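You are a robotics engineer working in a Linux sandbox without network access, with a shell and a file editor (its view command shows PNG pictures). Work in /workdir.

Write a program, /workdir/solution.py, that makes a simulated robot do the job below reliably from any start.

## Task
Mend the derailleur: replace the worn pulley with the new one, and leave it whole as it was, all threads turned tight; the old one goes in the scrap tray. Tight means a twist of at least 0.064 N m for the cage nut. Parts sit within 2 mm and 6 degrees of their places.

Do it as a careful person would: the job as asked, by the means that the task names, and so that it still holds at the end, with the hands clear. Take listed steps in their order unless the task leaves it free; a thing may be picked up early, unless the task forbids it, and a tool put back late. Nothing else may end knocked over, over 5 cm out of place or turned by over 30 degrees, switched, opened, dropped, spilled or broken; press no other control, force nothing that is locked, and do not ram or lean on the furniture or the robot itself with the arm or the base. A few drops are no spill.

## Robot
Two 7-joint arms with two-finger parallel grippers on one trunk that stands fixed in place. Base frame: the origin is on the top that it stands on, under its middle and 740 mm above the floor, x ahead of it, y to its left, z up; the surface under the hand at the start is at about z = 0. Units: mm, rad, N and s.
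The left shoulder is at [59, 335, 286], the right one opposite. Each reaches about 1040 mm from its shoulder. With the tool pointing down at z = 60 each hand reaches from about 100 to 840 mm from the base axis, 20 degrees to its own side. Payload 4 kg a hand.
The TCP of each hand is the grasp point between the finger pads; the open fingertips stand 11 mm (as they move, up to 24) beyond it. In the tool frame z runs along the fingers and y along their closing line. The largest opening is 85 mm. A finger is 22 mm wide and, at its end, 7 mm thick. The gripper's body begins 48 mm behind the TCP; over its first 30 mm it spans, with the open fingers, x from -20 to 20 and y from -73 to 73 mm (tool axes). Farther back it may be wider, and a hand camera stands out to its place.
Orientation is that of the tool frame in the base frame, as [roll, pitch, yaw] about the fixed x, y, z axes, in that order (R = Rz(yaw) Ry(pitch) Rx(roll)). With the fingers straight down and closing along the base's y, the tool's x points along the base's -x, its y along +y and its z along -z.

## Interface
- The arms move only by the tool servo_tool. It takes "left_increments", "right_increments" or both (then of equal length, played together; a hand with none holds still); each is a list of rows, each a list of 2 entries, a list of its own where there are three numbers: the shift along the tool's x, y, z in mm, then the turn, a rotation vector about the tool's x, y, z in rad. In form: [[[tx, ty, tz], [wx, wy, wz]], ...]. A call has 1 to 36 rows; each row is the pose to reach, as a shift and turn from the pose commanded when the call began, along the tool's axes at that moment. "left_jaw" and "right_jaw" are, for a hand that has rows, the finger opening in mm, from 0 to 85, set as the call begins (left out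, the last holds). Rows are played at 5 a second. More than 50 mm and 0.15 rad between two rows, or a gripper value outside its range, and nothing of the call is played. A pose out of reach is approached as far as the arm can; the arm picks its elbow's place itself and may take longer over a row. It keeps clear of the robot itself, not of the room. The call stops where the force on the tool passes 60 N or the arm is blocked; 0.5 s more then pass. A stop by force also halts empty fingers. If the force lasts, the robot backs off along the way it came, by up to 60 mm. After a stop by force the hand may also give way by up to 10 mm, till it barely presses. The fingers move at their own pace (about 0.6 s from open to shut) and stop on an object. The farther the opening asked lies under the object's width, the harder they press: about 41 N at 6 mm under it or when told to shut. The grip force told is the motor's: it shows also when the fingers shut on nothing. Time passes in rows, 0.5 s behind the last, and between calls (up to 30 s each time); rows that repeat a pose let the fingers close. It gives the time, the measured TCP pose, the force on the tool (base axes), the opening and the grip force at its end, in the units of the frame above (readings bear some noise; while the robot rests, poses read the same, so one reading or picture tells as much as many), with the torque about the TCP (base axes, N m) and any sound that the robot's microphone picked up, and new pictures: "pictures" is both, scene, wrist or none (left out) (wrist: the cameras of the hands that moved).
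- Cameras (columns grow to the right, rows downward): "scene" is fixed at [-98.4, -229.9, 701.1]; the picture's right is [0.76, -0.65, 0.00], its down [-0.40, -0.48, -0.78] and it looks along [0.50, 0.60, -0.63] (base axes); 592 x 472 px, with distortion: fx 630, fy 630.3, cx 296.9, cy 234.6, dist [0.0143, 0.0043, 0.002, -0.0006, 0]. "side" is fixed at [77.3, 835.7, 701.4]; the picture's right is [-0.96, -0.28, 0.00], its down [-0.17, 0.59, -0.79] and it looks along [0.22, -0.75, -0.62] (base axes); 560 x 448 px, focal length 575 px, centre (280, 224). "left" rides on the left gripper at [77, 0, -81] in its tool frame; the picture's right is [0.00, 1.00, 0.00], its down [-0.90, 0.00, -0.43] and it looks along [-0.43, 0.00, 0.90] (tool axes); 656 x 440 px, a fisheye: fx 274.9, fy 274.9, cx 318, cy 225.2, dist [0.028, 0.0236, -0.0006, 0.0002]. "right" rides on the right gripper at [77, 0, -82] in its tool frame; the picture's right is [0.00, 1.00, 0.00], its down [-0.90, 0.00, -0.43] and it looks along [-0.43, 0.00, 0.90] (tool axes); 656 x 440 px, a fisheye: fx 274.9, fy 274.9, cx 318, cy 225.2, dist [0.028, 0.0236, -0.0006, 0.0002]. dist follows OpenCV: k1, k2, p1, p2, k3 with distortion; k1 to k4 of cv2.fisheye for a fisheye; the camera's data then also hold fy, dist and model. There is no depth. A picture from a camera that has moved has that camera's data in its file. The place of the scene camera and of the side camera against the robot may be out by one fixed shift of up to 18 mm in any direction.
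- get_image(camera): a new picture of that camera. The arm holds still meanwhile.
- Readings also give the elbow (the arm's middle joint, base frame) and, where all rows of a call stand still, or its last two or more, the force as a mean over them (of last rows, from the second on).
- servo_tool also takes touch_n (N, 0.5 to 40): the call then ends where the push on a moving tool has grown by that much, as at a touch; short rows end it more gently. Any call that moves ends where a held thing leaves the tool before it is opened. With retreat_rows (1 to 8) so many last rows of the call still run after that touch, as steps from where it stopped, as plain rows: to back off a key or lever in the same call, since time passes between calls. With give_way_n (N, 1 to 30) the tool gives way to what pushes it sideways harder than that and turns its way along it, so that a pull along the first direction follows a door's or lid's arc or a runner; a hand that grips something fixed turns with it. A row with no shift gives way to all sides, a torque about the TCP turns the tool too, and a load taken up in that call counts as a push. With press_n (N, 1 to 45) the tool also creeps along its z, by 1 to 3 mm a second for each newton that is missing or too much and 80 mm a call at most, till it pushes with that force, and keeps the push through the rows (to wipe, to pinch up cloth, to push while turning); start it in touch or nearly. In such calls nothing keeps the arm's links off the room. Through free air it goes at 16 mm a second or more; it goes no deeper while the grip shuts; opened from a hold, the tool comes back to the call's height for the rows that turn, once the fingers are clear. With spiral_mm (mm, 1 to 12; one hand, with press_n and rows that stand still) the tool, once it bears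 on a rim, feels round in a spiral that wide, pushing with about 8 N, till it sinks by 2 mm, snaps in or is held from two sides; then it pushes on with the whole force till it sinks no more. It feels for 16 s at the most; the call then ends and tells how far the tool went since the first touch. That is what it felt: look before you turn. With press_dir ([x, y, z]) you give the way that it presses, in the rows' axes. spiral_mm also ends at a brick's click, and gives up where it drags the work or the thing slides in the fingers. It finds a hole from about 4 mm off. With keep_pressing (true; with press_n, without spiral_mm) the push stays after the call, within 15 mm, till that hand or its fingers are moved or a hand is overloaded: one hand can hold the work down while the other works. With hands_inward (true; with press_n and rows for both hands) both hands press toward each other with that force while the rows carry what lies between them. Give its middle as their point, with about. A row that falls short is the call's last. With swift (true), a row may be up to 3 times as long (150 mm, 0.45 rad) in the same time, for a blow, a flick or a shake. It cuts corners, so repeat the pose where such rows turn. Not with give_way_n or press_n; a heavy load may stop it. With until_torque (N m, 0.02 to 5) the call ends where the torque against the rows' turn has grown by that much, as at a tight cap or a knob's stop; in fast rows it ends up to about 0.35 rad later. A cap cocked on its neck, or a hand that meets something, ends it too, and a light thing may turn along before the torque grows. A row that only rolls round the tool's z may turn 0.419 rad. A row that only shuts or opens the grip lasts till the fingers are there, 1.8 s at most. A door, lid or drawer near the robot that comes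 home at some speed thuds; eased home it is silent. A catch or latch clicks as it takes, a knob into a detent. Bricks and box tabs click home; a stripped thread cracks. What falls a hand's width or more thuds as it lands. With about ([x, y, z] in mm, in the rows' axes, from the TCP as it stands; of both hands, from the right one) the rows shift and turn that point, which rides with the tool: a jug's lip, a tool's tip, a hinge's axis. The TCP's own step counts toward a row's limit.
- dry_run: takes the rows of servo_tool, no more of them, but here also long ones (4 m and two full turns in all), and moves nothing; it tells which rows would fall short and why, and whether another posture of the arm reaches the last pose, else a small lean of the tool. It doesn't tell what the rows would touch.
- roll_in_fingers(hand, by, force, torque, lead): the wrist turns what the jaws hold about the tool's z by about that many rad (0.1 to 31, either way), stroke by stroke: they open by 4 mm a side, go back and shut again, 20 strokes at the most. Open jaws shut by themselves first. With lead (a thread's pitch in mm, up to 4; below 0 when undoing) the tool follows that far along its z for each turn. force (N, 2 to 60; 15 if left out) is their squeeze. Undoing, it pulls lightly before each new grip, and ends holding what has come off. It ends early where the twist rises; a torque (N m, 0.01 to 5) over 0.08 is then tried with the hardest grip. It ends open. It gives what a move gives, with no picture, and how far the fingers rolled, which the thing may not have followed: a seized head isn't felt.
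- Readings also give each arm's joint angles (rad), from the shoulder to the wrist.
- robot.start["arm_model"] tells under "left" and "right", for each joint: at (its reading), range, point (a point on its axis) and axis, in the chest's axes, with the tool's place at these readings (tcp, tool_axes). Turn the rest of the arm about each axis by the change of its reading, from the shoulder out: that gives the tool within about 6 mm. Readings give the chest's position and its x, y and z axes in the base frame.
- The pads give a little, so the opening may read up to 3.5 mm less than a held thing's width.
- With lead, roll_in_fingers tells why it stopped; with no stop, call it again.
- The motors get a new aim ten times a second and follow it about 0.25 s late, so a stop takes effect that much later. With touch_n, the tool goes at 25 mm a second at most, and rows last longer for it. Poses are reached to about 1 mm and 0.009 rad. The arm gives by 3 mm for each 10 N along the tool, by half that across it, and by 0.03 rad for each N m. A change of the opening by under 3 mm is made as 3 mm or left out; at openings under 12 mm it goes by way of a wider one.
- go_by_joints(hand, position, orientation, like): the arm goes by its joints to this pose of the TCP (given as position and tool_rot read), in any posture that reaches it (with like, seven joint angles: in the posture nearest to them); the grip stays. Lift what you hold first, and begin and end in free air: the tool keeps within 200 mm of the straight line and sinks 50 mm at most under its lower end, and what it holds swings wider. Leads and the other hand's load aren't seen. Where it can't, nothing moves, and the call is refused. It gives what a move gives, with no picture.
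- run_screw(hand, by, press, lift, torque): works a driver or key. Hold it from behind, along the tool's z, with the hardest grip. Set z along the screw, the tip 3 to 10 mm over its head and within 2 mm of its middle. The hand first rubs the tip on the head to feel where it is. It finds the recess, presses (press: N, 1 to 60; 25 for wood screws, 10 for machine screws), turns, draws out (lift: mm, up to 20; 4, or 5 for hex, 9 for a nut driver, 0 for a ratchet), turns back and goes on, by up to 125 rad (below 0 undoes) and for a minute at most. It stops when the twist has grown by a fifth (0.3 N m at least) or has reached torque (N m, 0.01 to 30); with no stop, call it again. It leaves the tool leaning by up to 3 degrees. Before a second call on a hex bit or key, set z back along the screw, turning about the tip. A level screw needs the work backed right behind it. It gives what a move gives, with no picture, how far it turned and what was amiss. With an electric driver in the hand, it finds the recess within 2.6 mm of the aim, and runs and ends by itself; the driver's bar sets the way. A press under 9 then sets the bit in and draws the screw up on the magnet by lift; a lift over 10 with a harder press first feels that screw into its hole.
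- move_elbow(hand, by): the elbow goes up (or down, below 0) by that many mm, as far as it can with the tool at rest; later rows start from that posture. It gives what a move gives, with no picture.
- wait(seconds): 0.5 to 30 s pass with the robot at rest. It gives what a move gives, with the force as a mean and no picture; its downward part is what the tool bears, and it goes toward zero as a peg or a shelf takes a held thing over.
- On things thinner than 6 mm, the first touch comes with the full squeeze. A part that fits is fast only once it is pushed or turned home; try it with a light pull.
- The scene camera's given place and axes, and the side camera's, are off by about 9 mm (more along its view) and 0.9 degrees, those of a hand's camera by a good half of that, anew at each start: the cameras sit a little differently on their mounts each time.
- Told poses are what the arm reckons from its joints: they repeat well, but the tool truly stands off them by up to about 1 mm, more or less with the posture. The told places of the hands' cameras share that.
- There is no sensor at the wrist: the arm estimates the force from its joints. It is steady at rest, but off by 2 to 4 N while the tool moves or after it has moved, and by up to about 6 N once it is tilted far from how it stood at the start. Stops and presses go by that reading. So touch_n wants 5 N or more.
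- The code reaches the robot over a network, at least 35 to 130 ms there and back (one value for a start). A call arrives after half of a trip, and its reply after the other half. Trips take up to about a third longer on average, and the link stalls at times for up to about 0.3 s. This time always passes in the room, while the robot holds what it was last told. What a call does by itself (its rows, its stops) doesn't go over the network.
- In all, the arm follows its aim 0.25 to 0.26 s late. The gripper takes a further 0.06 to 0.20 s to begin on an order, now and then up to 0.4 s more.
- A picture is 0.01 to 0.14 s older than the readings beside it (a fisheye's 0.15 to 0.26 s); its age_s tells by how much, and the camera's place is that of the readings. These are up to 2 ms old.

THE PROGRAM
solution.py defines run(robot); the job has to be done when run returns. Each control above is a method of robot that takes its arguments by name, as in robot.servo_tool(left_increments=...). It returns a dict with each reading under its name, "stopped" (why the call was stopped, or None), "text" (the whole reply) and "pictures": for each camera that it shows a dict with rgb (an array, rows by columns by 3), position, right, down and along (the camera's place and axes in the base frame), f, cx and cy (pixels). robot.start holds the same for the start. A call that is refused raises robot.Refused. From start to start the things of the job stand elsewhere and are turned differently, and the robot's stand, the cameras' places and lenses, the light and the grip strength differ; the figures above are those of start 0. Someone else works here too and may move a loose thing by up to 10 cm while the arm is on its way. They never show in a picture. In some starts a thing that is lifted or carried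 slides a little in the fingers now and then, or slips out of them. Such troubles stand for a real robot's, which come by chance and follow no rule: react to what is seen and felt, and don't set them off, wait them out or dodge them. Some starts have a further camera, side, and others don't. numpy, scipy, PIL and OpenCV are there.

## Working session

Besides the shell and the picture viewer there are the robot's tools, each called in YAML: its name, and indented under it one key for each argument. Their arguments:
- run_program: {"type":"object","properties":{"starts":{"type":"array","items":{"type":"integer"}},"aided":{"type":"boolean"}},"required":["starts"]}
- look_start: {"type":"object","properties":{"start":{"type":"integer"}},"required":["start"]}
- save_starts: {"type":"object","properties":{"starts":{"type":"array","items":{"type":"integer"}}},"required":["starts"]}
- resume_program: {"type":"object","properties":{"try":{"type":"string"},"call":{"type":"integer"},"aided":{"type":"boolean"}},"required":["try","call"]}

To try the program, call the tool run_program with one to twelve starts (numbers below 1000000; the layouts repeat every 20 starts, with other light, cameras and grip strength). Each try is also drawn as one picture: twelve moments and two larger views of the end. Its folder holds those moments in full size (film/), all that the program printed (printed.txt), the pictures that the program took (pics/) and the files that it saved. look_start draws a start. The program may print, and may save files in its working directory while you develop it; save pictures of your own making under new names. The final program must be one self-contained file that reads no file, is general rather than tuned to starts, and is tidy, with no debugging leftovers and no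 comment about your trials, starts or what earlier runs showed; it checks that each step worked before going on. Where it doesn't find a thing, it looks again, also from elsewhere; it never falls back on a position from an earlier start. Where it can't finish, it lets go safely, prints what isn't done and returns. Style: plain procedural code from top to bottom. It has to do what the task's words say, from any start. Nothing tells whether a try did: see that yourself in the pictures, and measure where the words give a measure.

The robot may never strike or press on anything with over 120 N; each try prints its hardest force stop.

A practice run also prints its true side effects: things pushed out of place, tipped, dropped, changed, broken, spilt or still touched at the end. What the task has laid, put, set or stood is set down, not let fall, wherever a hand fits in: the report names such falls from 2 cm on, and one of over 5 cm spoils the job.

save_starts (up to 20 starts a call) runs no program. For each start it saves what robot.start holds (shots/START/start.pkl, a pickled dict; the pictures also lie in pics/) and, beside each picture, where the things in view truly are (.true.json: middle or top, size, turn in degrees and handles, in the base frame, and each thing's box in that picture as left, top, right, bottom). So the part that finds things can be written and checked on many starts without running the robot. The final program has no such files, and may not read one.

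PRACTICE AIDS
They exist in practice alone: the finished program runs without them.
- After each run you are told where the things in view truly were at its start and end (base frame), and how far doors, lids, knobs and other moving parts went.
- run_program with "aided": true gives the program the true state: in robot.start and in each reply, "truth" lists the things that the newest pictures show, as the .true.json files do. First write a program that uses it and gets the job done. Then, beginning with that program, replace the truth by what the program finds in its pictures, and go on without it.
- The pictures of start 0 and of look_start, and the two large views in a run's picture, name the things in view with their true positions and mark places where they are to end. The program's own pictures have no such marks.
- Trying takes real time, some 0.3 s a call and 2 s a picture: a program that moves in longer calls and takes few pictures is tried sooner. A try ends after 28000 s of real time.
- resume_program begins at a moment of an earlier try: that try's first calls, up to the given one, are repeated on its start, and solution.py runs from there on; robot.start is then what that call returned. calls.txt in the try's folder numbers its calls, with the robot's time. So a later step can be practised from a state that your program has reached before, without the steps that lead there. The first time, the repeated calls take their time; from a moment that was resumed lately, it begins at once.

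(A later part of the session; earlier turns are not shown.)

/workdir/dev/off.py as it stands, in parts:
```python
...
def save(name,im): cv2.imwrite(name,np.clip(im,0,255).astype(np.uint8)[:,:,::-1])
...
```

run_program:
  starts: [340,341,342,343,345,346,349,350,351,352,353,356]

```text
start 340: the program ran to its end; ended at 1330 s after 794 calls; force stops 0; side effects: none; picture: runs/031_start340/film.png
truly, at the start (base frame, mm): dust shield middle [315.0, 332.0, 77.0], turned -90.0 degrees; dust shield middle [315.0, 332.0, 88.0], turned -90.0 degrees; pulley middle [205.0, 180.0, 21.0], turned -90.0 degrees; dust shield middle [315.0, 268.0, 77.0], turned -90.0 degrees; dust shield middle [315.0, 268.0, 88.0], turned -90.0 degrees; pulley middle [315.0, 268.0, 82.0], turned -90.0 degrees; outer cage plate middle [315.0, 300.0, 92.0], turned -90.0 degrees; cage nut middle [315.0, 332.0, 98.0], turned -90.0 degrees; cage nut middle [315.0, 268.0, 98.0], turned -90.0 degrees; worn pulley middle [315.0, 332.0, 82.0], turned -90.0 degrees; scrap tray top [325.0, 142.0, 13.0], turned -90.0 degrees; pedal cage frame middle [385.0, -5.0, 65.0], turned -90.0 degrees; tread block middle [390.0, -102.0, 53.0], turned -90.0 degrees; outer end plate middle [315.0, -5.0, 20.0], turned -90.0 degrees; tread block middle [310.0, -102.0, 53.0], turned -90.0 degrees; scrap tray middle [325.0, 142.0, 22.0], turned -90.0 degrees
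truly, at the end (base frame, mm): dust shield middle [314.0, 332.0, 77.0], turned -90.0 degrees; dust shield middle [315.0, 331.0, 88.0], turned -109.0 degrees; pulley middle [315.0, 331.0, 82.0], turned 0.0 degrees; dust shield middle [315.0, 268.0, 77.0], turned -90.0 degrees; dust shield middle [315.0, 268.0, 88.0], turned -90.0 degrees; pulley middle [315.0, 267.0, 82.0], turned -90.0 degrees; outer cage plate middle [315.0, 299.0, 92.0], turned -91.0 degrees; cage nut middle [315.0, 332.0, 98.0], turned -61.0 degrees; cage nut middle [314.0, 268.0, 98.0], turned 179.0 degrees; worn pulley middle [326.0, 140.0, 17.0], turned -90.0 degrees; scrap tray top [325.0, 142.0, 13.0], turned -90.0 degrees; derailleur stand middle [315.0, 295.0, 56.0], turned -90.0 degrees; scrap tray middle [325.0, 142.0, 22.0], turned -90.0 degrees; derailleur board middle [300.0, 300.0, 11.0], turned -90.0 degrees; pedal cage frame middle [385.0, -5.0, 65.0], turned -90.0 degrees; derailleur leaflet middle [560.0, 312.0, 133.0], turned -90.0 degrees
The derailleur is mended.

start 341: the program ran to its end; ended at 2237 s after 1334 calls; force stops 0; side effects: none; picture: runs/031_start341/film.png
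truly, at the start (base frame, mm): dust shield middle [365.0, 82.0, 88.0], turned -90.0 degrees; pulley middle [255.0, -70.0, 21.0], turned -90.0 degrees; dust shield middle [365.0, 18.0, 88.0], turned -90.0 degrees; pulley middle [365.0, 18.0, 82.0], turned -90.0 degrees; outer cage plate middle [365.0, 50.0, 92.0], turned -90.0 degrees; cage nut middle [365.0, 82.0, 98.0], turned -90.0 degrees; cage nut middle [365.0, 18.0, 98.0], turned -90.0 degrees; worn pulley middle [365.0, 82.0, 82.0], turned -90.0 degrees; scrap tray top [375.0, -108.0, 13.0], turned -90.0 degrees; derailleur leaflet middle [618.0, 85.0, 133.0], turned -90.0 degrees; pedal cage frame middle [435.0, -255.0, 65.0], turned -90.0 degrees; scrap tray middle [375.0, -108.0, 22.0], turned -90.0 degrees; outer end plate middle [365.0, -255.0, 20.0], turned -90.0 degrees; derailleur stand middle [365.0, 46.0, 56.0], turned -90.0 degrees; tread block middle [440.0, -352.0, 53.0], turned -90.0 degrees; black dust cap middle [298.0, -255.0, 22.0], turned -90.0 degrees
truly, at the end (base frame, mm): dust shield middle [364.0, 82.0, 88.0], turned -136.0 degrees; pulley middle [364.0, 82.0, 82.0], turned -99.0 degrees; dust shield middle [363.0, 19.0, 88.0], turned -89.0 degrees; pulley middle [363.0, 18.0, 82.0], turned -89.0 degrees; outer cage plate middle [364.0, 50.0, 92.0], turned -90.0 degrees; cage nut middle [364.0, 82.0, 98.0], turned -110.0 degrees; cage nut middle [364.0, 18.0, 98.0], turned 119.0 degrees; worn pulley middle [373.0, -110.0, 17.0], turned -89.0 degrees; scrap tray top [374.0, -108.0, 13.0], turned -90.0 degrees; derailleur stand middle [364.0, 46.0, 56.0], turned -90.0 degrees; scrap tray middle [374.0, -108.0, 22.0], turned -90.0 degrees; derailleur board middle [349.0, 50.0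, 11.0], turned -90.0 degrees; pedal cage frame middle [435.0, -255.0, 65.0], turned -90.0 degrees; outer end plate middle [365.0, -255.0, 20.0], turned -90.0 degrees; black dust cap middle [298.0, -255.0, 22.0], turned -90.0 degrees; brass block nut middle [240.0, -225.0, 21.0], turned -90.0 degrees
The cage plate slipped out of the fingers.
The new pulley slipped out of the fingers.
The derailleur is mended.

start 342: the program ran to its end; ended at 1183 s after 725 calls; force stops 0; side effects: none; picture: runs/031_start342/film.png
truly, at the start (base frame, mm): dust shield middle [315.0, 332.0, 88.0], turned -90.0 degrees; pulley middle [205.0, 180.0, 21.0], turned -90.0 degrees; dust shield middle [315.0, 268.0, 88.0], turned -90.0 degrees; pulley middle [315.0, 268.0, 82.0], turned -90.0 degrees; outer cage plate middle [315.0, 300.0, 92.0], turned -90.0 degrees; cage nut middle [315.0, 332.0, 98.0], turned -90.0 degrees; cage nut middle [315.0, 268.0, 98.0], turned -90.0 degrees; worn pulley middle [315.0, 332.0, 82.0], turned -90.0 degrees; scrap tray top [325.0, 142.0, 13.0], turned -90.0 degrees; pedal cage frame middle [385.0, -5.0, 65.0], turned -90.0 degrees; tread block middle [390.0, -102.0, 53.0], turned -90.0 degrees; tread block middle [310.0, -102.0, 53.0], turned -90.0 degrees; outer end plate middle [315.0, -5.0, 20.0], turned -90.0 degrees; chrome barrel middle [245.0, -102.0, 52.0], turned -90.0 degrees; black dust cap middle [248.0, -5.0, 22.0], turned -90.0 degrees; block board middle [290.0, -40.0, 14.0], turned -90.0 degrees
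truly, at the end (base frame, mm): dust shield middle [316.0, 332.0, 88.0], turned -101.0 degrees; pulley middle [317.0, 332.0, 82.0], turned -1.0 degrees; dust shield middle [315.0, 268.0, 88.0], turned -91.0 degrees; pulley middle [315.0, 268.0, 82.0], turned -91.0 degrees; outer cage plate middle [316.0, 300.0, 92.0], turned -91.0 degrees; cage nut middle [316.0, 332.0, 98.0], turned 57.0 degrees; cage nut middle [315.0, 268.0, 98.0], turned 59.0 degrees; worn pulley middle [327.0, 142.0, 17.0], turned -95.0 degrees; scrap tray top [326.0, 142.0, 13.0], turned -90.0 degrees; derailleur stand middle [316.0, 296.0, 56.0], turned -91.0 degrees; scrap tray middle [326.0, 142.0, 22.0], turned -90.0 degrees; derailleur board middle [301.0, 300.0, 11.0], turned -90.0 degrees; derailleur leaflet middle [560.0, 311.0, 133.0], turned -89.0 degrees; pedal cage frame middle [385.0, -5.0, 65.0], turned -90.0 degrees; outer end plate middle [315.0, -5.0, 20.0], turned -90.0 degrees; black dust cap middle [248.0, -5.0, 22.0], turned -90.0 degrees
The derailleur is mended.

start 343: the program ran to its end; ended at 1342 s after 728 calls; force stops 0; side effects: none; picture: runs/031_start343/film.png
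truly, at the start (base frame, mm): dust shield middle [315.0, 382.0, 88.0], turned -90.0 degrees; pulley middle [205.0, 230.0, 21.0], turned -90.0 degrees; dust shield middle [315.0, 318.0, 88.0], turned -90.0 degrees; pulley middle [315.0, 318.0, 82.0], turned -90.0 degrees; outer cage plate middle [315.0, 350.0, 92.0], turned -90.0 degrees; cage nut middle [315.0, 382.0, 98.0], turned -90.0 degrees; cage nut middle [315.0, 318.0, 98.0], turned -90.0 degrees; worn pulley middle [315.0, 382.0, 82.0], turned -90.0 degrees; scrap tray top [325.0, 192.0, 13.0], turned -90.0 degrees; pedal cage frame middle [385.0, 45.0, 65.0], turned -90.0 degrees; tread block middle [390.0, -52.0, 53.0], turned -90.0 degrees; tread block middle [310.0, -52.0, 53.0], turned -90.0 degrees; outer end plate middle [315.0, 45.0, 20.0], turned -90.0 degrees; chrome barrel middle [245.0, -52.0, 52.0], turned -90.0 degrees; black dust cap middle [248.0, 45.0, 22.0], turned -90.0 degrees; block board middle [290.0, 10.0, 14.0], turned -90.0 degrees
truly, at the end (base frame, mm): dust shield middle [315.0, 381.0, 88.0], turned -91.0 degrees; pulley middle [315.0, 381.0, 82.0], turned 0.0 degrees; dust shield middle [314.0, 318.0, 88.0], turned -90.0 degrees; pulley middle [314.0, 317.0, 82.0], turned -90.0 degrees; outer cage plate middle [315.0, 350.0, 92.0], turned -90.0 degrees; cage nut middle [315.0, 382.0, 98.0], turned 0.0 degrees; cage nut middle [315.0, 318.0, 98.0], turned 59.0 degrees; worn pulley middle [328.0, 189.0, 17.0], turned -90.0 degrees; scrap tray top [325.0, 192.0, 13.0], turned -90.0 degrees; derailleur stand middle [315.0, 345.0, 56.0], turned -90.0 degrees; scrap tray middle [325.0, 192.0, 22.0], turned -90.0 degrees; derailleur board middle [300.0, 350.0, 11.0], turned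 -90.0 degrees; derailleur leaflet middle [566.0, 344.0, 133.0], turned -92.0 degrees; pedal cage frame middle [385.0, 45.0, 65.0], turned -90.0 degrees; outer end plate middle [315.0, 45.0, 20.0], turned -90.0 degrees; black dust cap middle [248.0, 45.0, 22.0], turned -90.0 degrees
The derailleur is mended.

start 345: the program ran to its end; ended at 1287 s after 727 calls; force stops 0; side effects: none; picture: runs/031_start345/film.png
truly, at the start (base frame, mm): dust shield middle [365.0, 82.0, 88.0], turned -90.0 degrees; pulley middle [255.0, -70.0, 21.0], turned -90.0 degrees; dust shield middle [365.0, 18.0, 88.0], turned -90.0 degrees; pulley middle [365.0, 18.0, 82.0], turned -90.0 degrees; outer cage plate middle [365.0, 50.0, 92.0], turned -90.0 degrees; cage nut middle [365.0, 82.0, 98.0], turned -90.0 degrees; cage nut middle [365.0, 18.0, 98.0], turned -90.0 degrees; worn pulley middle [365.0, 82.0, 82.0], turned -90.0 degrees; scrap tray top [365.0, -100.0, 13.0], turned -103.0 degrees; pedal cage frame middle [435.0, -255.0, 65.0], turned -90.0 degrees; tread block middle [440.0, -352.0, 53.0], turned -90.0 degrees; outer end plate middle [365.0, -255.0, 20.0], turned -90.0 degrees; tread block middle [360.0, -352.0, 53.0], turned -90.0 degrees; derailleur stand middle [365.0, 46.0, 56.0], turned -90.0 degrees; block board middle [340.0, -290.0, 14.0], turned -90.0 degrees; scrap tray middle [365.0, -100.0, 22.0], turned -103.0 degrees
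truly, at the end (base frame, mm): dust shield middle [364.0, 82.0, 88.0], turned -91.0 degrees; pulley middle [364.0, 82.0, 82.0], turned -82.0 degrees; dust shield middle [364.0, 18.0, 88.0], turned -90.0 degrees; pulley middle [364.0, 18.0, 82.0], turned -90.0 degrees; outer cage plate middle [364.0, 50.0, 92.0], turned -90.0 degrees; cage nut middle [364.0, 82.0, 98.0], turned 59.0 degrees; cage nut middle [364.0, 18.0, 98.0], turned 58.0 degrees; worn pulley middle [370.0, -99.0, 17.0], turned -103.0 degrees; scrap tray top [365.0, -100.0, 13.0], turned -103.0 degrees; derailleur stand middle [364.0, 46.0, 56.0], turned -90.0 degrees; scrap tray middle [365.0, -100.0, 22.0], turned -103.0 degrees; derailleur board middle [350.0, 50.0, 11.0], turned -90.0 degrees; pedal cage frame middle [435.0, -255.0, 65.0], turned -90.0 degrees; derailleur leaflet middle [618.0, 53.0, 133.0], turned -89.0 degrees; outer end plate middle [365.0, -255.0, 20.0], turned -90.0 degrees; black dust cap middle [298.0, -255.0, 22.0], turned -90.0 degrees
The derailleur is mended.

start 346: the program ran to its end; ended at 1255 s after 733 calls; force stops 0; side effects: none; picture: runs/031_start346/film.png
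truly, at the start (base frame, mm): dust shield middle [365.0, 332.0, 88.0], turned -90.0 degrees; pulley middle [255.0, 180.0, 21.0], turned -90.0 degrees; dust shield middle [365.0, 268.0, 88.0], turned -90.0 degrees; pulley middle [365.0, 268.0, 82.0], turned -90.0 degrees; outer cage plate middle [365.0, 300.0, 92.0], turned -90.0 degrees; cage nut middle [365.0, 332.0, 98.0], turned -90.0 degrees; cage nut middle [365.0, 268.0, 98.0], turned -90.0 degrees; worn pulley middle [365.0, 332.0, 82.0], turned -90.0 degrees; scrap tray top [359.0, 150.0, 13.0], turned -80.0 degrees; pedal cage frame middle [435.0, -5.0, 65.0], turned -90.0 degrees; tread block middle [360.0, -102.0, 53.0], turned -90.0 degrees; tread block middle [440.0, -102.0, 53.0], turned -90.0 degrees; outer end plate middle [365.0, -5.0, 20.0], turned -90.0 degrees; chrome barrel middle [295.0, -102.0, 52.0], turned -90.0 degrees; black dust cap middle [298.0, -5.0, 22.0], turned -90.0 degrees; block board middle [340.0, -40.0, 14.0], turned -90.0 degrees
truly, at the end (base frame, mm): dust shield middle [364.0, 334.0, 88.0], turned 106.0 degrees; pulley middle [364.0, 333.0, 82.0], turned -33.0 degrees; dust shield middle [364.0, 270.0, 88.0], turned -90.0 degrees; pulley middle [364.0, 269.0, 82.0], turned -90.0 degrees; outer cage plate middle [364.0, 302.0, 92.0], turned -90.0 degrees; cage nut middle [364.0, 334.0, 98.0], turned -1.0 degrees; cage nut middle [364.0, 270.0, 98.0], turned 56.0 degrees; worn pulley middle [359.0, 150.0, 17.0], turned -75.0 degrees; scrap tray top [359.0, 151.0, 13.0], turned -80.0 degrees; derailleur stand middle [364.0, 297.0, 56.0], turned -90.0 degrees; scrap tray middle [359.0, 151.0, 22.0], turned -80.0 degrees; derailleur board middle [350.0, 301.0, 11.0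], turned -90.0 degrees; derailleur leaflet middle [614.0, 301.0, 133.0], turned -91.0 degrees; pedal cage frame middle [435.0, -5.0, 65.0], turned -90.0 degrees; outer end plate middle [365.0, -5.0, 20.0], turned -90.0 degrees; black dust cap middle [298.0, -5.0, 22.0], turned -90.0 degrees
The derailleur is mended.

start 349: the program ran to its end; ended at 1317 s after 717 calls; force stops 0; side effects: none; picture: runs/031_start349/film.png
truly, at the start (base frame, mm): pulley middle [255.0, 180.0, 21.0], turned -90.0 degrees; dust shield middle [365.0, 268.0, 88.0], turned -90.0 degrees; pulley middle [365.0, 268.0, 82.0], turned -90.0 degrees; outer cage plate middle [365.0, 300.0, 92.0], turned -90.0 degrees; cage nut middle [365.0, 332.0, 98.0], turned -90.0 degrees; cage nut middle [365.0, 268.0, 98.0], turned -90.0 degrees; worn pulley middle [365.0, 332.0, 82.0], turned -90.0 degrees; scrap tray top [375.0, 142.0, 13.0], turned -90.0 degrees; pedal cage frame middle [435.0, -5.0, 65.0], turned -90.0 degrees; tread block middle [360.0, -102.0, 53.0], turned -90.0 degrees; outer end plate middle [365.0, -5.0, 20.0], turned -90.0 degrees; tread block middle [440.0, -102.0, 53.0], turned -90.0 degrees; black dust cap middle [298.0, -5.0, 22.0], turned -90.0 degrees; chrome barrel middle [295.0, -102.0, 52.0], turned -90.0 degrees; block board middle [340.0, -40.0, 14.0], turned -90.0 degrees; scrap tray middle [375.0, 142.0, 22.0], turned -90.0 degrees
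truly, at the end (base frame, mm): pulley middle [365.0, 331.0, 82.0], turned -82.0 degrees; dust shield middle [364.0, 268.0, 88.0], turned -91.0 degrees; pulley middle [364.0, 268.0, 82.0], turned -91.0 degrees; outer cage plate middle [364.0, 299.0, 92.0], turned -91.0 degrees; cage nut middle [365.0, 332.0, 98.0], turned 5.0 degrees; cage nut middle [364.0, 268.0, 98.0], turned 55.0 degrees; worn pulley middle [378.0, 139.0, 17.0], turned -90.0 degrees; scrap tray top [375.0, 142.0, 13.0], turned -90.0 degrees; derailleur stand middle [364.0, 295.0, 56.0], turned -91.0 degrees; scrap tray middle [375.0, 142.0, 22.0], turned -90.0 degrees; derailleur board middle [351.0, 300.0, 11.0], turned -90.0 degrees; pedal cage frame middle [435.0, -5.0, 65.0], turned -90.0 degrees; outer end plate middle [365.0, -5.0, 20.0], turned -90.0 degrees; derailleur leaflet middle [612.0, 334.0, 133.0], turned -89.0 degrees; black dust cap middle [298.0, -5.0, 22.0], turned -90.0 degrees; brass block nut middle [240.0, 25.0, 21.0], turned -90.0 degrees
The derailleur is mended.

start 350: the program ran to its end; ended at 1277 s after 699 calls; force stops 0; side effects: none; picture: runs/031_start350/film.png
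truly, at the start (base frame, mm): dust shield middle [365.0, 432.0, 88.0], turned -90.0 degrees; pulley middle [255.0, 280.0, 21.0], turned -90.0 degrees; dust shield middle [365.0, 368.0, 88.0], turned -90.0 degrees; pulley middle [365.0, 368.0, 82.0], turned -90.0 degrees; outer cage plate middle [365.0, 400.0, 92.0], turned -90.0 degrees; cage nut middle [365.0, 432.0, 98.0], turned -90.0 degrees; cage nut middle [365.0, 368.0, 98.0], turned -90.0 degrees; worn pulley middle [365.0, 432.0, 82.0], turned -90.0 degrees; scrap tray top [375.0, 242.0, 13.0], turned -90.0 degrees; tread block middle [360.0, -2.0, 53.0], turned -90.0 degrees; tread block middle [440.0, -2.0, 53.0], turned -90.0 degrees; chrome barrel middle [295.0, -2.0, 52.0], turned -90.0 degrees; pedal cage frame middle [435.0, 95.0, 65.0], turned -90.0 degrees; outer end plate middle [365.0, 95.0, 20.0], turned -90.0 degrees; black dust cap middle [298.0, 95.0, 22.0], turned -90.0 degrees; block board middle [340.0, 60.0, 14.0], turned -90.0 degrees
truly, at the end (base frame, mm): dust shield middle [365.0, 431.0, 88.0], turned -88.0 degrees; pulley middle [366.0, 431.0, 82.0], turned 0.0 degrees; dust shield middle [365.0, 367.0, 88.0], turned -90.0 degrees; pulley middle [365.0, 367.0, 82.0], turned -90.0 degrees; outer cage plate middle [365.0, 399.0, 92.0], turned -90.0 degrees; cage nut middle [365.0, 431.0, 98.0], turned -1.0 degrees; cage nut middle [365.0, 367.0, 98.0], turned -1.0 degrees; worn pulley middle [372.0, 239.0, 17.0], turned -90.0 degrees; scrap tray top [375.0, 242.0, 13.0], turned -90.0 degrees; derailleur stand middle [365.0, 395.0, 56.0], turned -90.0 degrees; scrap tray middle [375.0, 242.0, 22.0], turned -90.0 degrees; derailleur board middle [350.0, 400.0, 11.0], turned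 -90.0 degrees; derailleur leaflet middle [615.0, 388.0, 133.0], turned -88.0 degrees; pedal cage frame middle [435.0, 95.0, 65.0], turned -90.0 degrees; outer end plate middle [365.0, 95.0, 20.0], turned -90.0 degrees; black dust cap middle [298.0, 95.0, 22.0], turned -90.0 degrees
The derailleur is mended.

start 351: the program ran to its end; ended at 1123 s after 727 calls; force stops 0; side effects: none; picture: runs/031_start351/film.png
truly, at the start (base frame, mm): dust shield middle [315.0, 432.0, 88.0], turned -90.0 degrees; pulley middle [205.0, 280.0, 21.0], turned -90.0 degrees; dust shield middle [315.0, 368.0, 88.0], turned -90.0 degrees; pulley middle [315.0, 368.0, 82.0], turned -90.0 degrees; outer cage plate middle [315.0, 400.0, 92.0], turned -90.0 degrees; cage nut middle [315.0, 432.0, 98.0], turned -90.0 degrees; cage nut middle [315.0, 368.0, 98.0], turned -90.0 degrees; worn pulley middle [315.0, 432.0, 82.0], turned -90.0 degrees; scrap tray top [325.0, 242.0, 13.0], turned -90.0 degrees; pedal cage frame middle [385.0, 95.0, 65.0], turned -90.0 degrees; tread block middle [390.0, -2.0, 53.0], turned -90.0 degrees; tread block middle [310.0, -2.0, 53.0], turned -90.0 degrees; outer end plate middle [315.0, 95.0, 20.0], turned -90.0 degrees; derailleur leaflet middle [563.0, 399.0, 133.0], turned -90.0 degrees; pedal leaflet middle [569.0, -115.0, 133.0], turned -90.0 degrees; block board middle [290.0, 60.0, 14.0], turned -90.0 degrees
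truly, at the end (base frame, mm): dust shield middle [315.0, 433.0, 88.0], turned -98.0 degrees; pulley middle [316.0, 433.0, 82.0], turned 17.0 degrees; dust shield middle [315.0, 369.0, 88.0], turned -90.0 degrees; pulley middle [315.0, 368.0, 82.0], turned -90.0 degrees; outer cage plate middle [315.0, 401.0, 92.0], turned -89.0 degrees; cage nut middle [315.0, 433.0, 98.0], turned -1.0 degrees; cage nut middle [315.0, 369.0, 98.0], turned -1.0 degrees; worn pulley middle [329.0, 238.0, 17.0], turned -90.0 degrees; scrap tray top [326.0, 242.0, 13.0], turned -90.0 degrees; derailleur stand middle [315.0, 396.0, 56.0], turned -90.0 degrees; scrap tray middle [326.0, 242.0, 22.0], turned -90.0 degrees; derailleur board middle [301.0, 400.0, 11.0], turned -90.0 degrees; derailleur leaflet middle [563.0, 399.0, 133.0], turned -90.0 degrees; pedal cage frame middle [385.0, 95.0, 65.0], turned -90.0 degrees; outer end plate middle [315.0, 95.0, 20.0], turned -90.0 degrees; black dust cap middle [248.0, 95.0, 22.0], turned -90.0 degrees
The derailleur is mended.

start 352: the program ran to its end; ended at 1369 s after 794 calls; force stops 0; side effects: none; picture: runs/031_start352/film.png
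truly, at the start (base frame, mm): dust shield middle [365.0, 332.0, 88.0], turned -90.0 degrees; pulley middle [255.0, 180.0, 21.0], turned -90.0 degrees; dust shield middle [365.0, 268.0, 88.0], turned -90.0 degrees; pulley middle [365.0, 268.0, 82.0], turned -90.0 degrees; outer cage plate middle [365.0, 300.0, 92.0], turned -90.0 degrees; cage nut middle [365.0, 332.0, 98.0], turned -90.0 degrees; cage nut middle [365.0, 268.0, 98.0], turned -90.0 degrees; worn pulley middle [365.0, 332.0, 82.0], turned -90.0 degrees; scrap tray top [375.0, 142.0, 13.0], turned -90.0 degrees; pedal cage frame middle [435.0, -5.0, 65.0], turned -90.0 degrees; tread block middle [360.0, -102.0, 53.0], turned -90.0 degrees; tread block middle [440.0, -102.0, 53.0], turned -90.0 degrees; chrome barrel middle [295.0, -102.0, 52.0], turned -90.0 degrees; outer end plate middle [365.0, -5.0, 20.0], turned -90.0 degrees; black dust cap middle [298.0, -5.0, 22.0], turned -90.0 degrees; block board middle [340.0, -40.0, 14.0], turned -90.0 degrees
truly, at the end (base frame, mm): dust shield middle [364.0, 333.0, 88.0], turned 162.0 degrees; pulley middle [364.0, 333.0, 82.0], turned -97.0 degrees; dust shield middle [365.0, 269.0, 88.0], turned -90.0 degrees; pulley middle [365.0, 269.0, 82.0], turned -90.0 degrees; outer cage plate middle [365.0, 302.0, 92.0], turned -89.0 degrees; cage nut middle [364.0, 333.0, 98.0], turned 150.0 degrees; cage nut middle [365.0, 269.0, 98.0], turned 58.0 degrees; worn pulley middle [379.0, 139.0, 17.0], turned -90.0 degrees; scrap tray top [375.0, 142.0, 13.0], turned -90.0 degrees; derailleur stand middle [364.0, 297.0, 56.0], turned -90.0 degrees; scrap tray middle [375.0, 142.0, 22.0], turned -90.0 degrees; derailleur board middle [350.0, 301.0, 11.0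], turned -90.0 degrees; derailleur leaflet middle [621.0, 278.0, 133.0], turned -90.0 degrees; pedal cage frame middle [435.0, -5.0, 65.0], turned -90.0 degrees; outer end plate middle [365.0, -5.0, 20.0], turned -90.0 degrees; black dust cap middle [298.0, -5.0, 22.0], turned -90.0 degrees
The derailleur is mended.

start 353: the program ran to its end; ended at 1237 s after 732 calls; force stops 0; side effects: none; picture: runs/031_start353/film.png
truly, at the start (base frame, mm): dust shield middle [365.0, 282.0, 77.0], turned -90.0 degrees; dust shield middle [365.0, 282.0, 88.0], turned -90.0 degrees; pulley middle [255.0, 130.0, 21.0], turned -90.0 degrees; dust shield middle [365.0, 218.0, 88.0], turned -90.0 degrees; pulley middle [365.0, 218.0, 82.0], turned -90.0 degrees; outer cage plate middle [365.0, 250.0, 92.0], turned -90.0 degrees; cage nut middle [365.0, 282.0, 98.0], turned -90.0 degrees; cage nut middle [365.0, 218.0, 98.0], turned -90.0 degrees; worn pulley middle [365.0, 282.0, 82.0], turned -90.0 degrees; scrap tray top [375.0, 92.0, 13.0], turned -90.0 degrees; pedal cage frame middle [435.0, -55.0, 65.0], turned -90.0 degrees; scrap tray middle [375.0, 92.0, 22.0], turned -90.0 degrees; outer end plate middle [365.0, -55.0, 20.0], turned -90.0 degrees; black dust cap middle [298.0, -55.0, 22.0], turned -90.0 degrees; tread block middle [360.0, -152.0, 53.0], turned -90.0 degrees; tread block middle [440.0, -152.0, 53.0], turned -90.0 degrees
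truly, at the end (base frame, mm): dust shield middle [364.0, 282.0, 77.0], turned -90.0 degrees; dust shield middle [364.0, 282.0, 88.0], turned -88.0 degrees; pulley middle [364.0, 282.0, 82.0], turned -82.0 degrees; dust shield middle [364.0, 218.0, 77.0], turned -90.0 degrees; dust shield middle [364.0, 218.0, 88.0], turned -90.0 degrees; pulley middle [364.0, 218.0, 82.0], turned -90.0 degrees; outer cage plate middle [364.0, 251.0, 92.0], turned -90.0 degrees; cage nut middle [364.0, 282.0, 98.0], turned 60.0 degrees; cage nut middle [364.0, 218.0, 98.0], turned 150.0 degrees; worn pulley middle [378.0, 89.0, 17.0], turned -90.0 degrees; scrap tray top [375.0, 92.0, 13.0], turned -90.0 degrees; derailleur stand middle [364.0, 246.0, 56.0], turned -90.0 degrees; scrap tray middle [375.0, 92.0, 22.0], turned -90.0 degrees; derailleur board middle [350.0, 250.0, 11.0], turned -90.0 degrees; pedal cage frame middle [435.0, -55.0, 65.0], turned -90.0 degrees; derailleur leaflet middle [612.0, 273.0, 133.0], turned -90.0 degrees
The derailleur is mended.

start 356: the program ran to its end; ended at 1307 s after 801 calls; force stops 0; side effects: none; picture: runs/031_start356/film.png
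truly, at the start (base frame, mm): dust shield middle [365.0, 82.0, 88.0], turned -90.0 degrees; pulley middle [255.0, -70.0, 21.0], turned -90.0 degrees; dust shield middle [365.0, 18.0, 88.0], turned -90.0 degrees; pulley middle [365.0, 18.0, 82.0], turned -90.0 degrees; outer cage plate middle [365.0, 50.0, 92.0], turned -90.0 degrees; cage nut middle [365.0, 82.0, 98.0], turned -90.0 degrees; cage nut middle [365.0, 18.0, 98.0], turned -90.0 degrees; worn pulley middle [365.0, 82.0, 82.0], turned -90.0 degrees; scrap tray top [375.0, -108.0, 13.0], turned -90.0 degrees; pedal cage frame middle [435.0, -255.0, 65.0], turned -90.0 degrees; tread block middle [440.0, -352.0, 53.0], turned -90.0 degrees; outer end plate middle [365.0, -255.0, 20.0], turned -90.0 degrees; tread block middle [360.0, -352.0, 53.0], turned -90.0 degrees; scrap tray middle [375.0, -108.0, 22.0], turned -90.0 degrees; block board middle [340.0, -290.0, 14.0], turned -90.0 degrees; black dust cap middle [298.0, -255.0, 22.0], turned -90.0 degrees
truly, at the end (base frame, mm): dust shield middle [365.0, 83.0, 88.0], turned -92.0 degrees; pulley middle [366.0, 82.0, 82.0], turned -82.0 degrees; dust shield middle [365.0, 19.0, 88.0], turned -90.0 degrees; pulley middle [365.0, 18.0, 82.0], turned -90.0 degrees; outer cage plate middle [365.0, 51.0, 92.0], turned -91.0 degrees; cage nut middle [365.0, 83.0, 98.0], turned 70.0 degrees; cage nut middle [365.0, 19.0, 98.0], turned 56.0 degrees; worn pulley middle [378.0, -112.0, 17.0], turned -90.0 degrees; scrap tray top [375.0, -108.0, 13.0], turned -90.0 degrees; derailleur stand middle [365.0, 46.0, 56.0], turned -90.0 degrees; scrap tray middle [375.0, -108.0, 22.0], turned -90.0 degrees; derailleur board middle [350.0, 50.0, 11.0], turned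 -90.0 degrees; pedal cage frame middle [435.0, -255.0, 65.0], turned -90.0 degrees; derailleur leaflet middle [619.0, 50.0, 133.0], turned -90.0 degrees; outer end plate middle [365.0, -255.0, 20.0], turned -90.0 degrees; black dust cap middle [298.0, -255.0, 22.0], turned -90.0 degrees
The derailleur is mended.
```

```bash
cd /workdir; cmp solution.py dev/final_v11.py && cmp solution.py runs/031_start356/solution.py && echo same; grep -ciE 'dbg|pickle|truth|open\(' solution.py; python3 - <<'E'
import glob,re
from PIL import Image, ImageDraw
d='runs/031_start349/'
calls=[l.split() for l in open(d+'calls.txt')]
gi=[c for c in calls if c[-1]=='get_image']
pics=sorted(glob.glob(d+'pics/*_left.png'),key=lambda s:int(re.findall(r'(\d+)_left',s)[0]))
pics=pics[len(pics)-len(gi):]
roll=min(int(c[0]) for c in calls if c[-1]=='roll_in_fingers')
sel=[(c,p) for c,p in zip(gi,pics) if int(c[0])<roll][-24:]
W=Image.new('RGB',(6*260,4*260))
for k,(c,p) in enumerate(sel):
    i=Image.open(p).crop((200,40,420,260)).resize((260,260),Image.LANCZOS); ImageDraw.Draw(i).text((4,4),c[1]+' s',fill='white')
    W.paste(i,((k%6)*260,(k//6)*260))
W.save('/tmp/v349.png')
E
```

```text
same
0
```

View /tmp/v349.png

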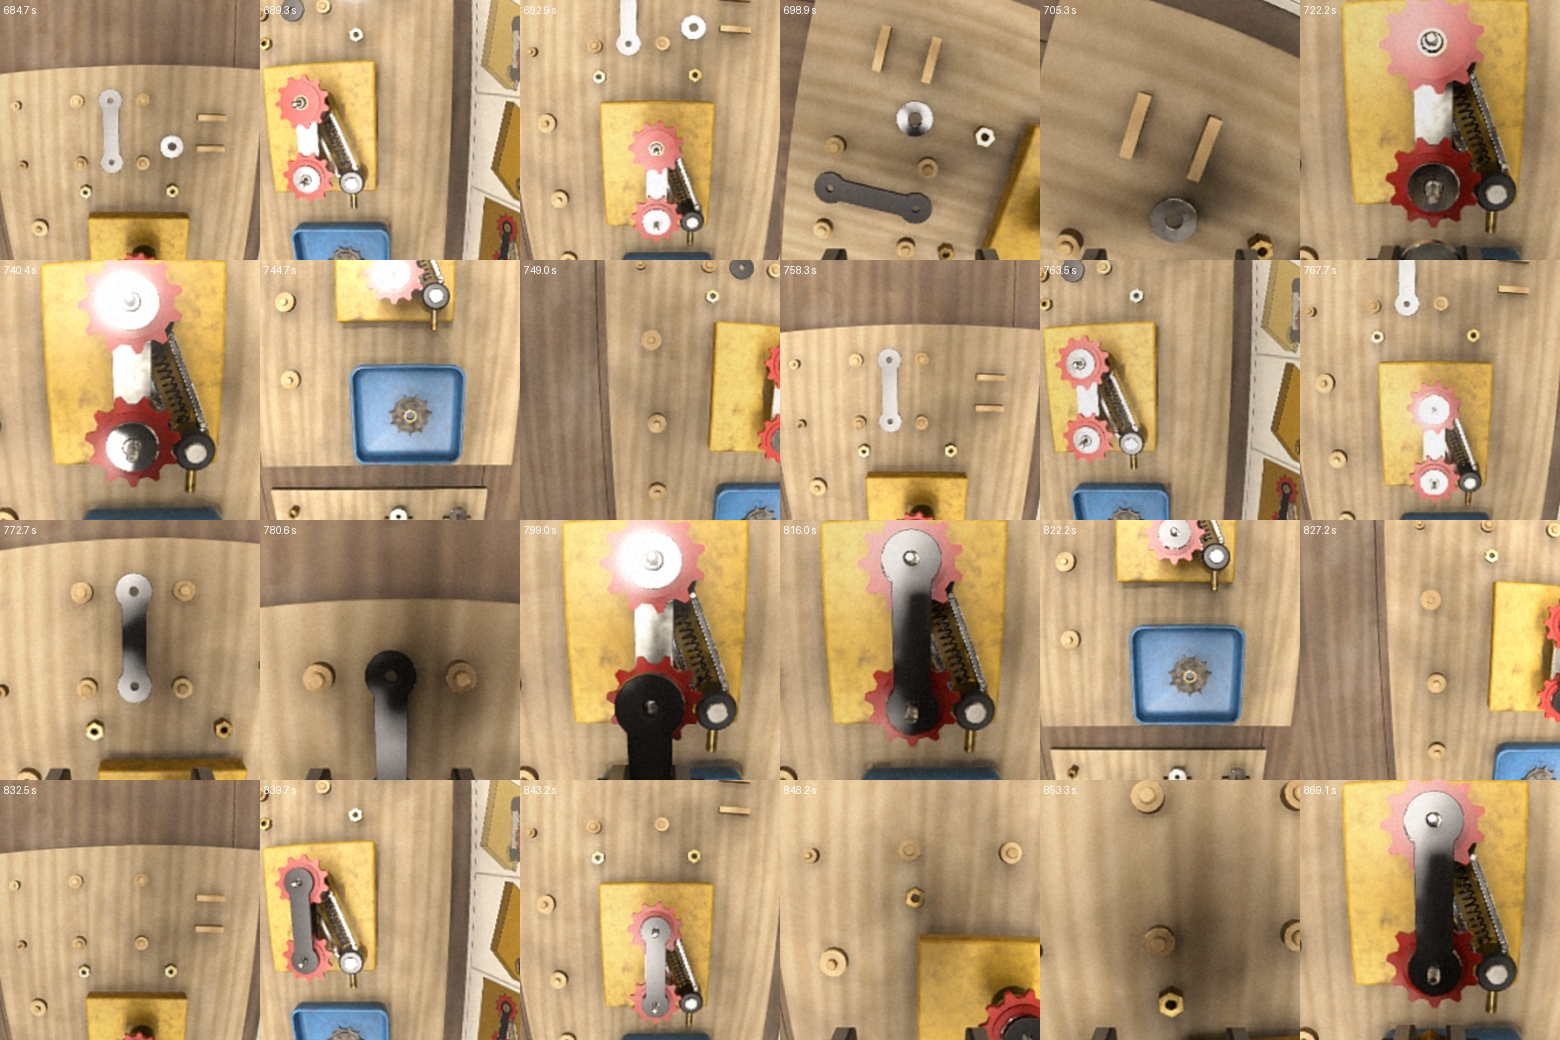

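View /workdir/runs/031_start341/film.png

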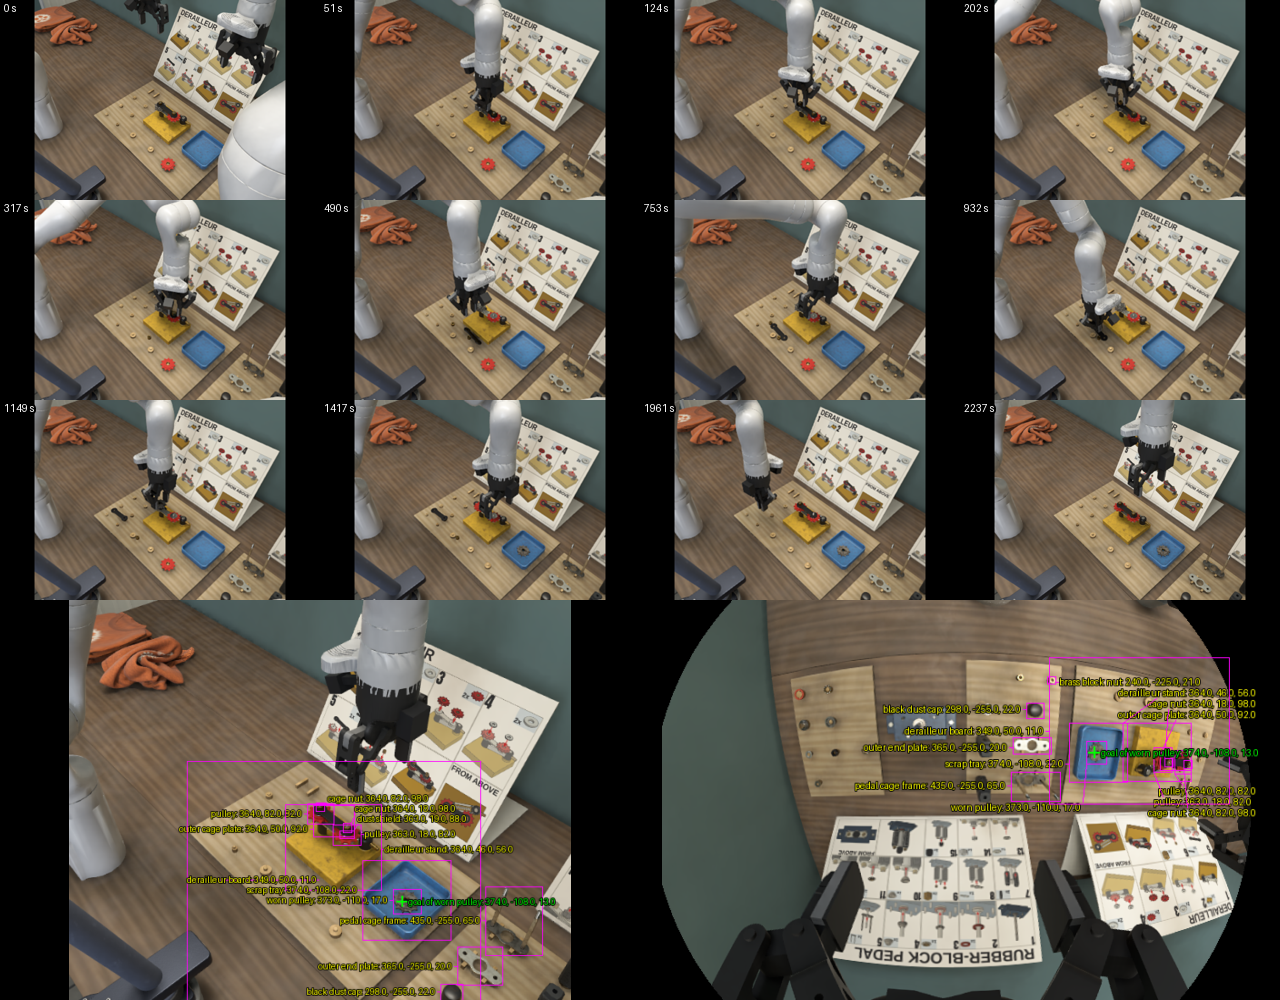

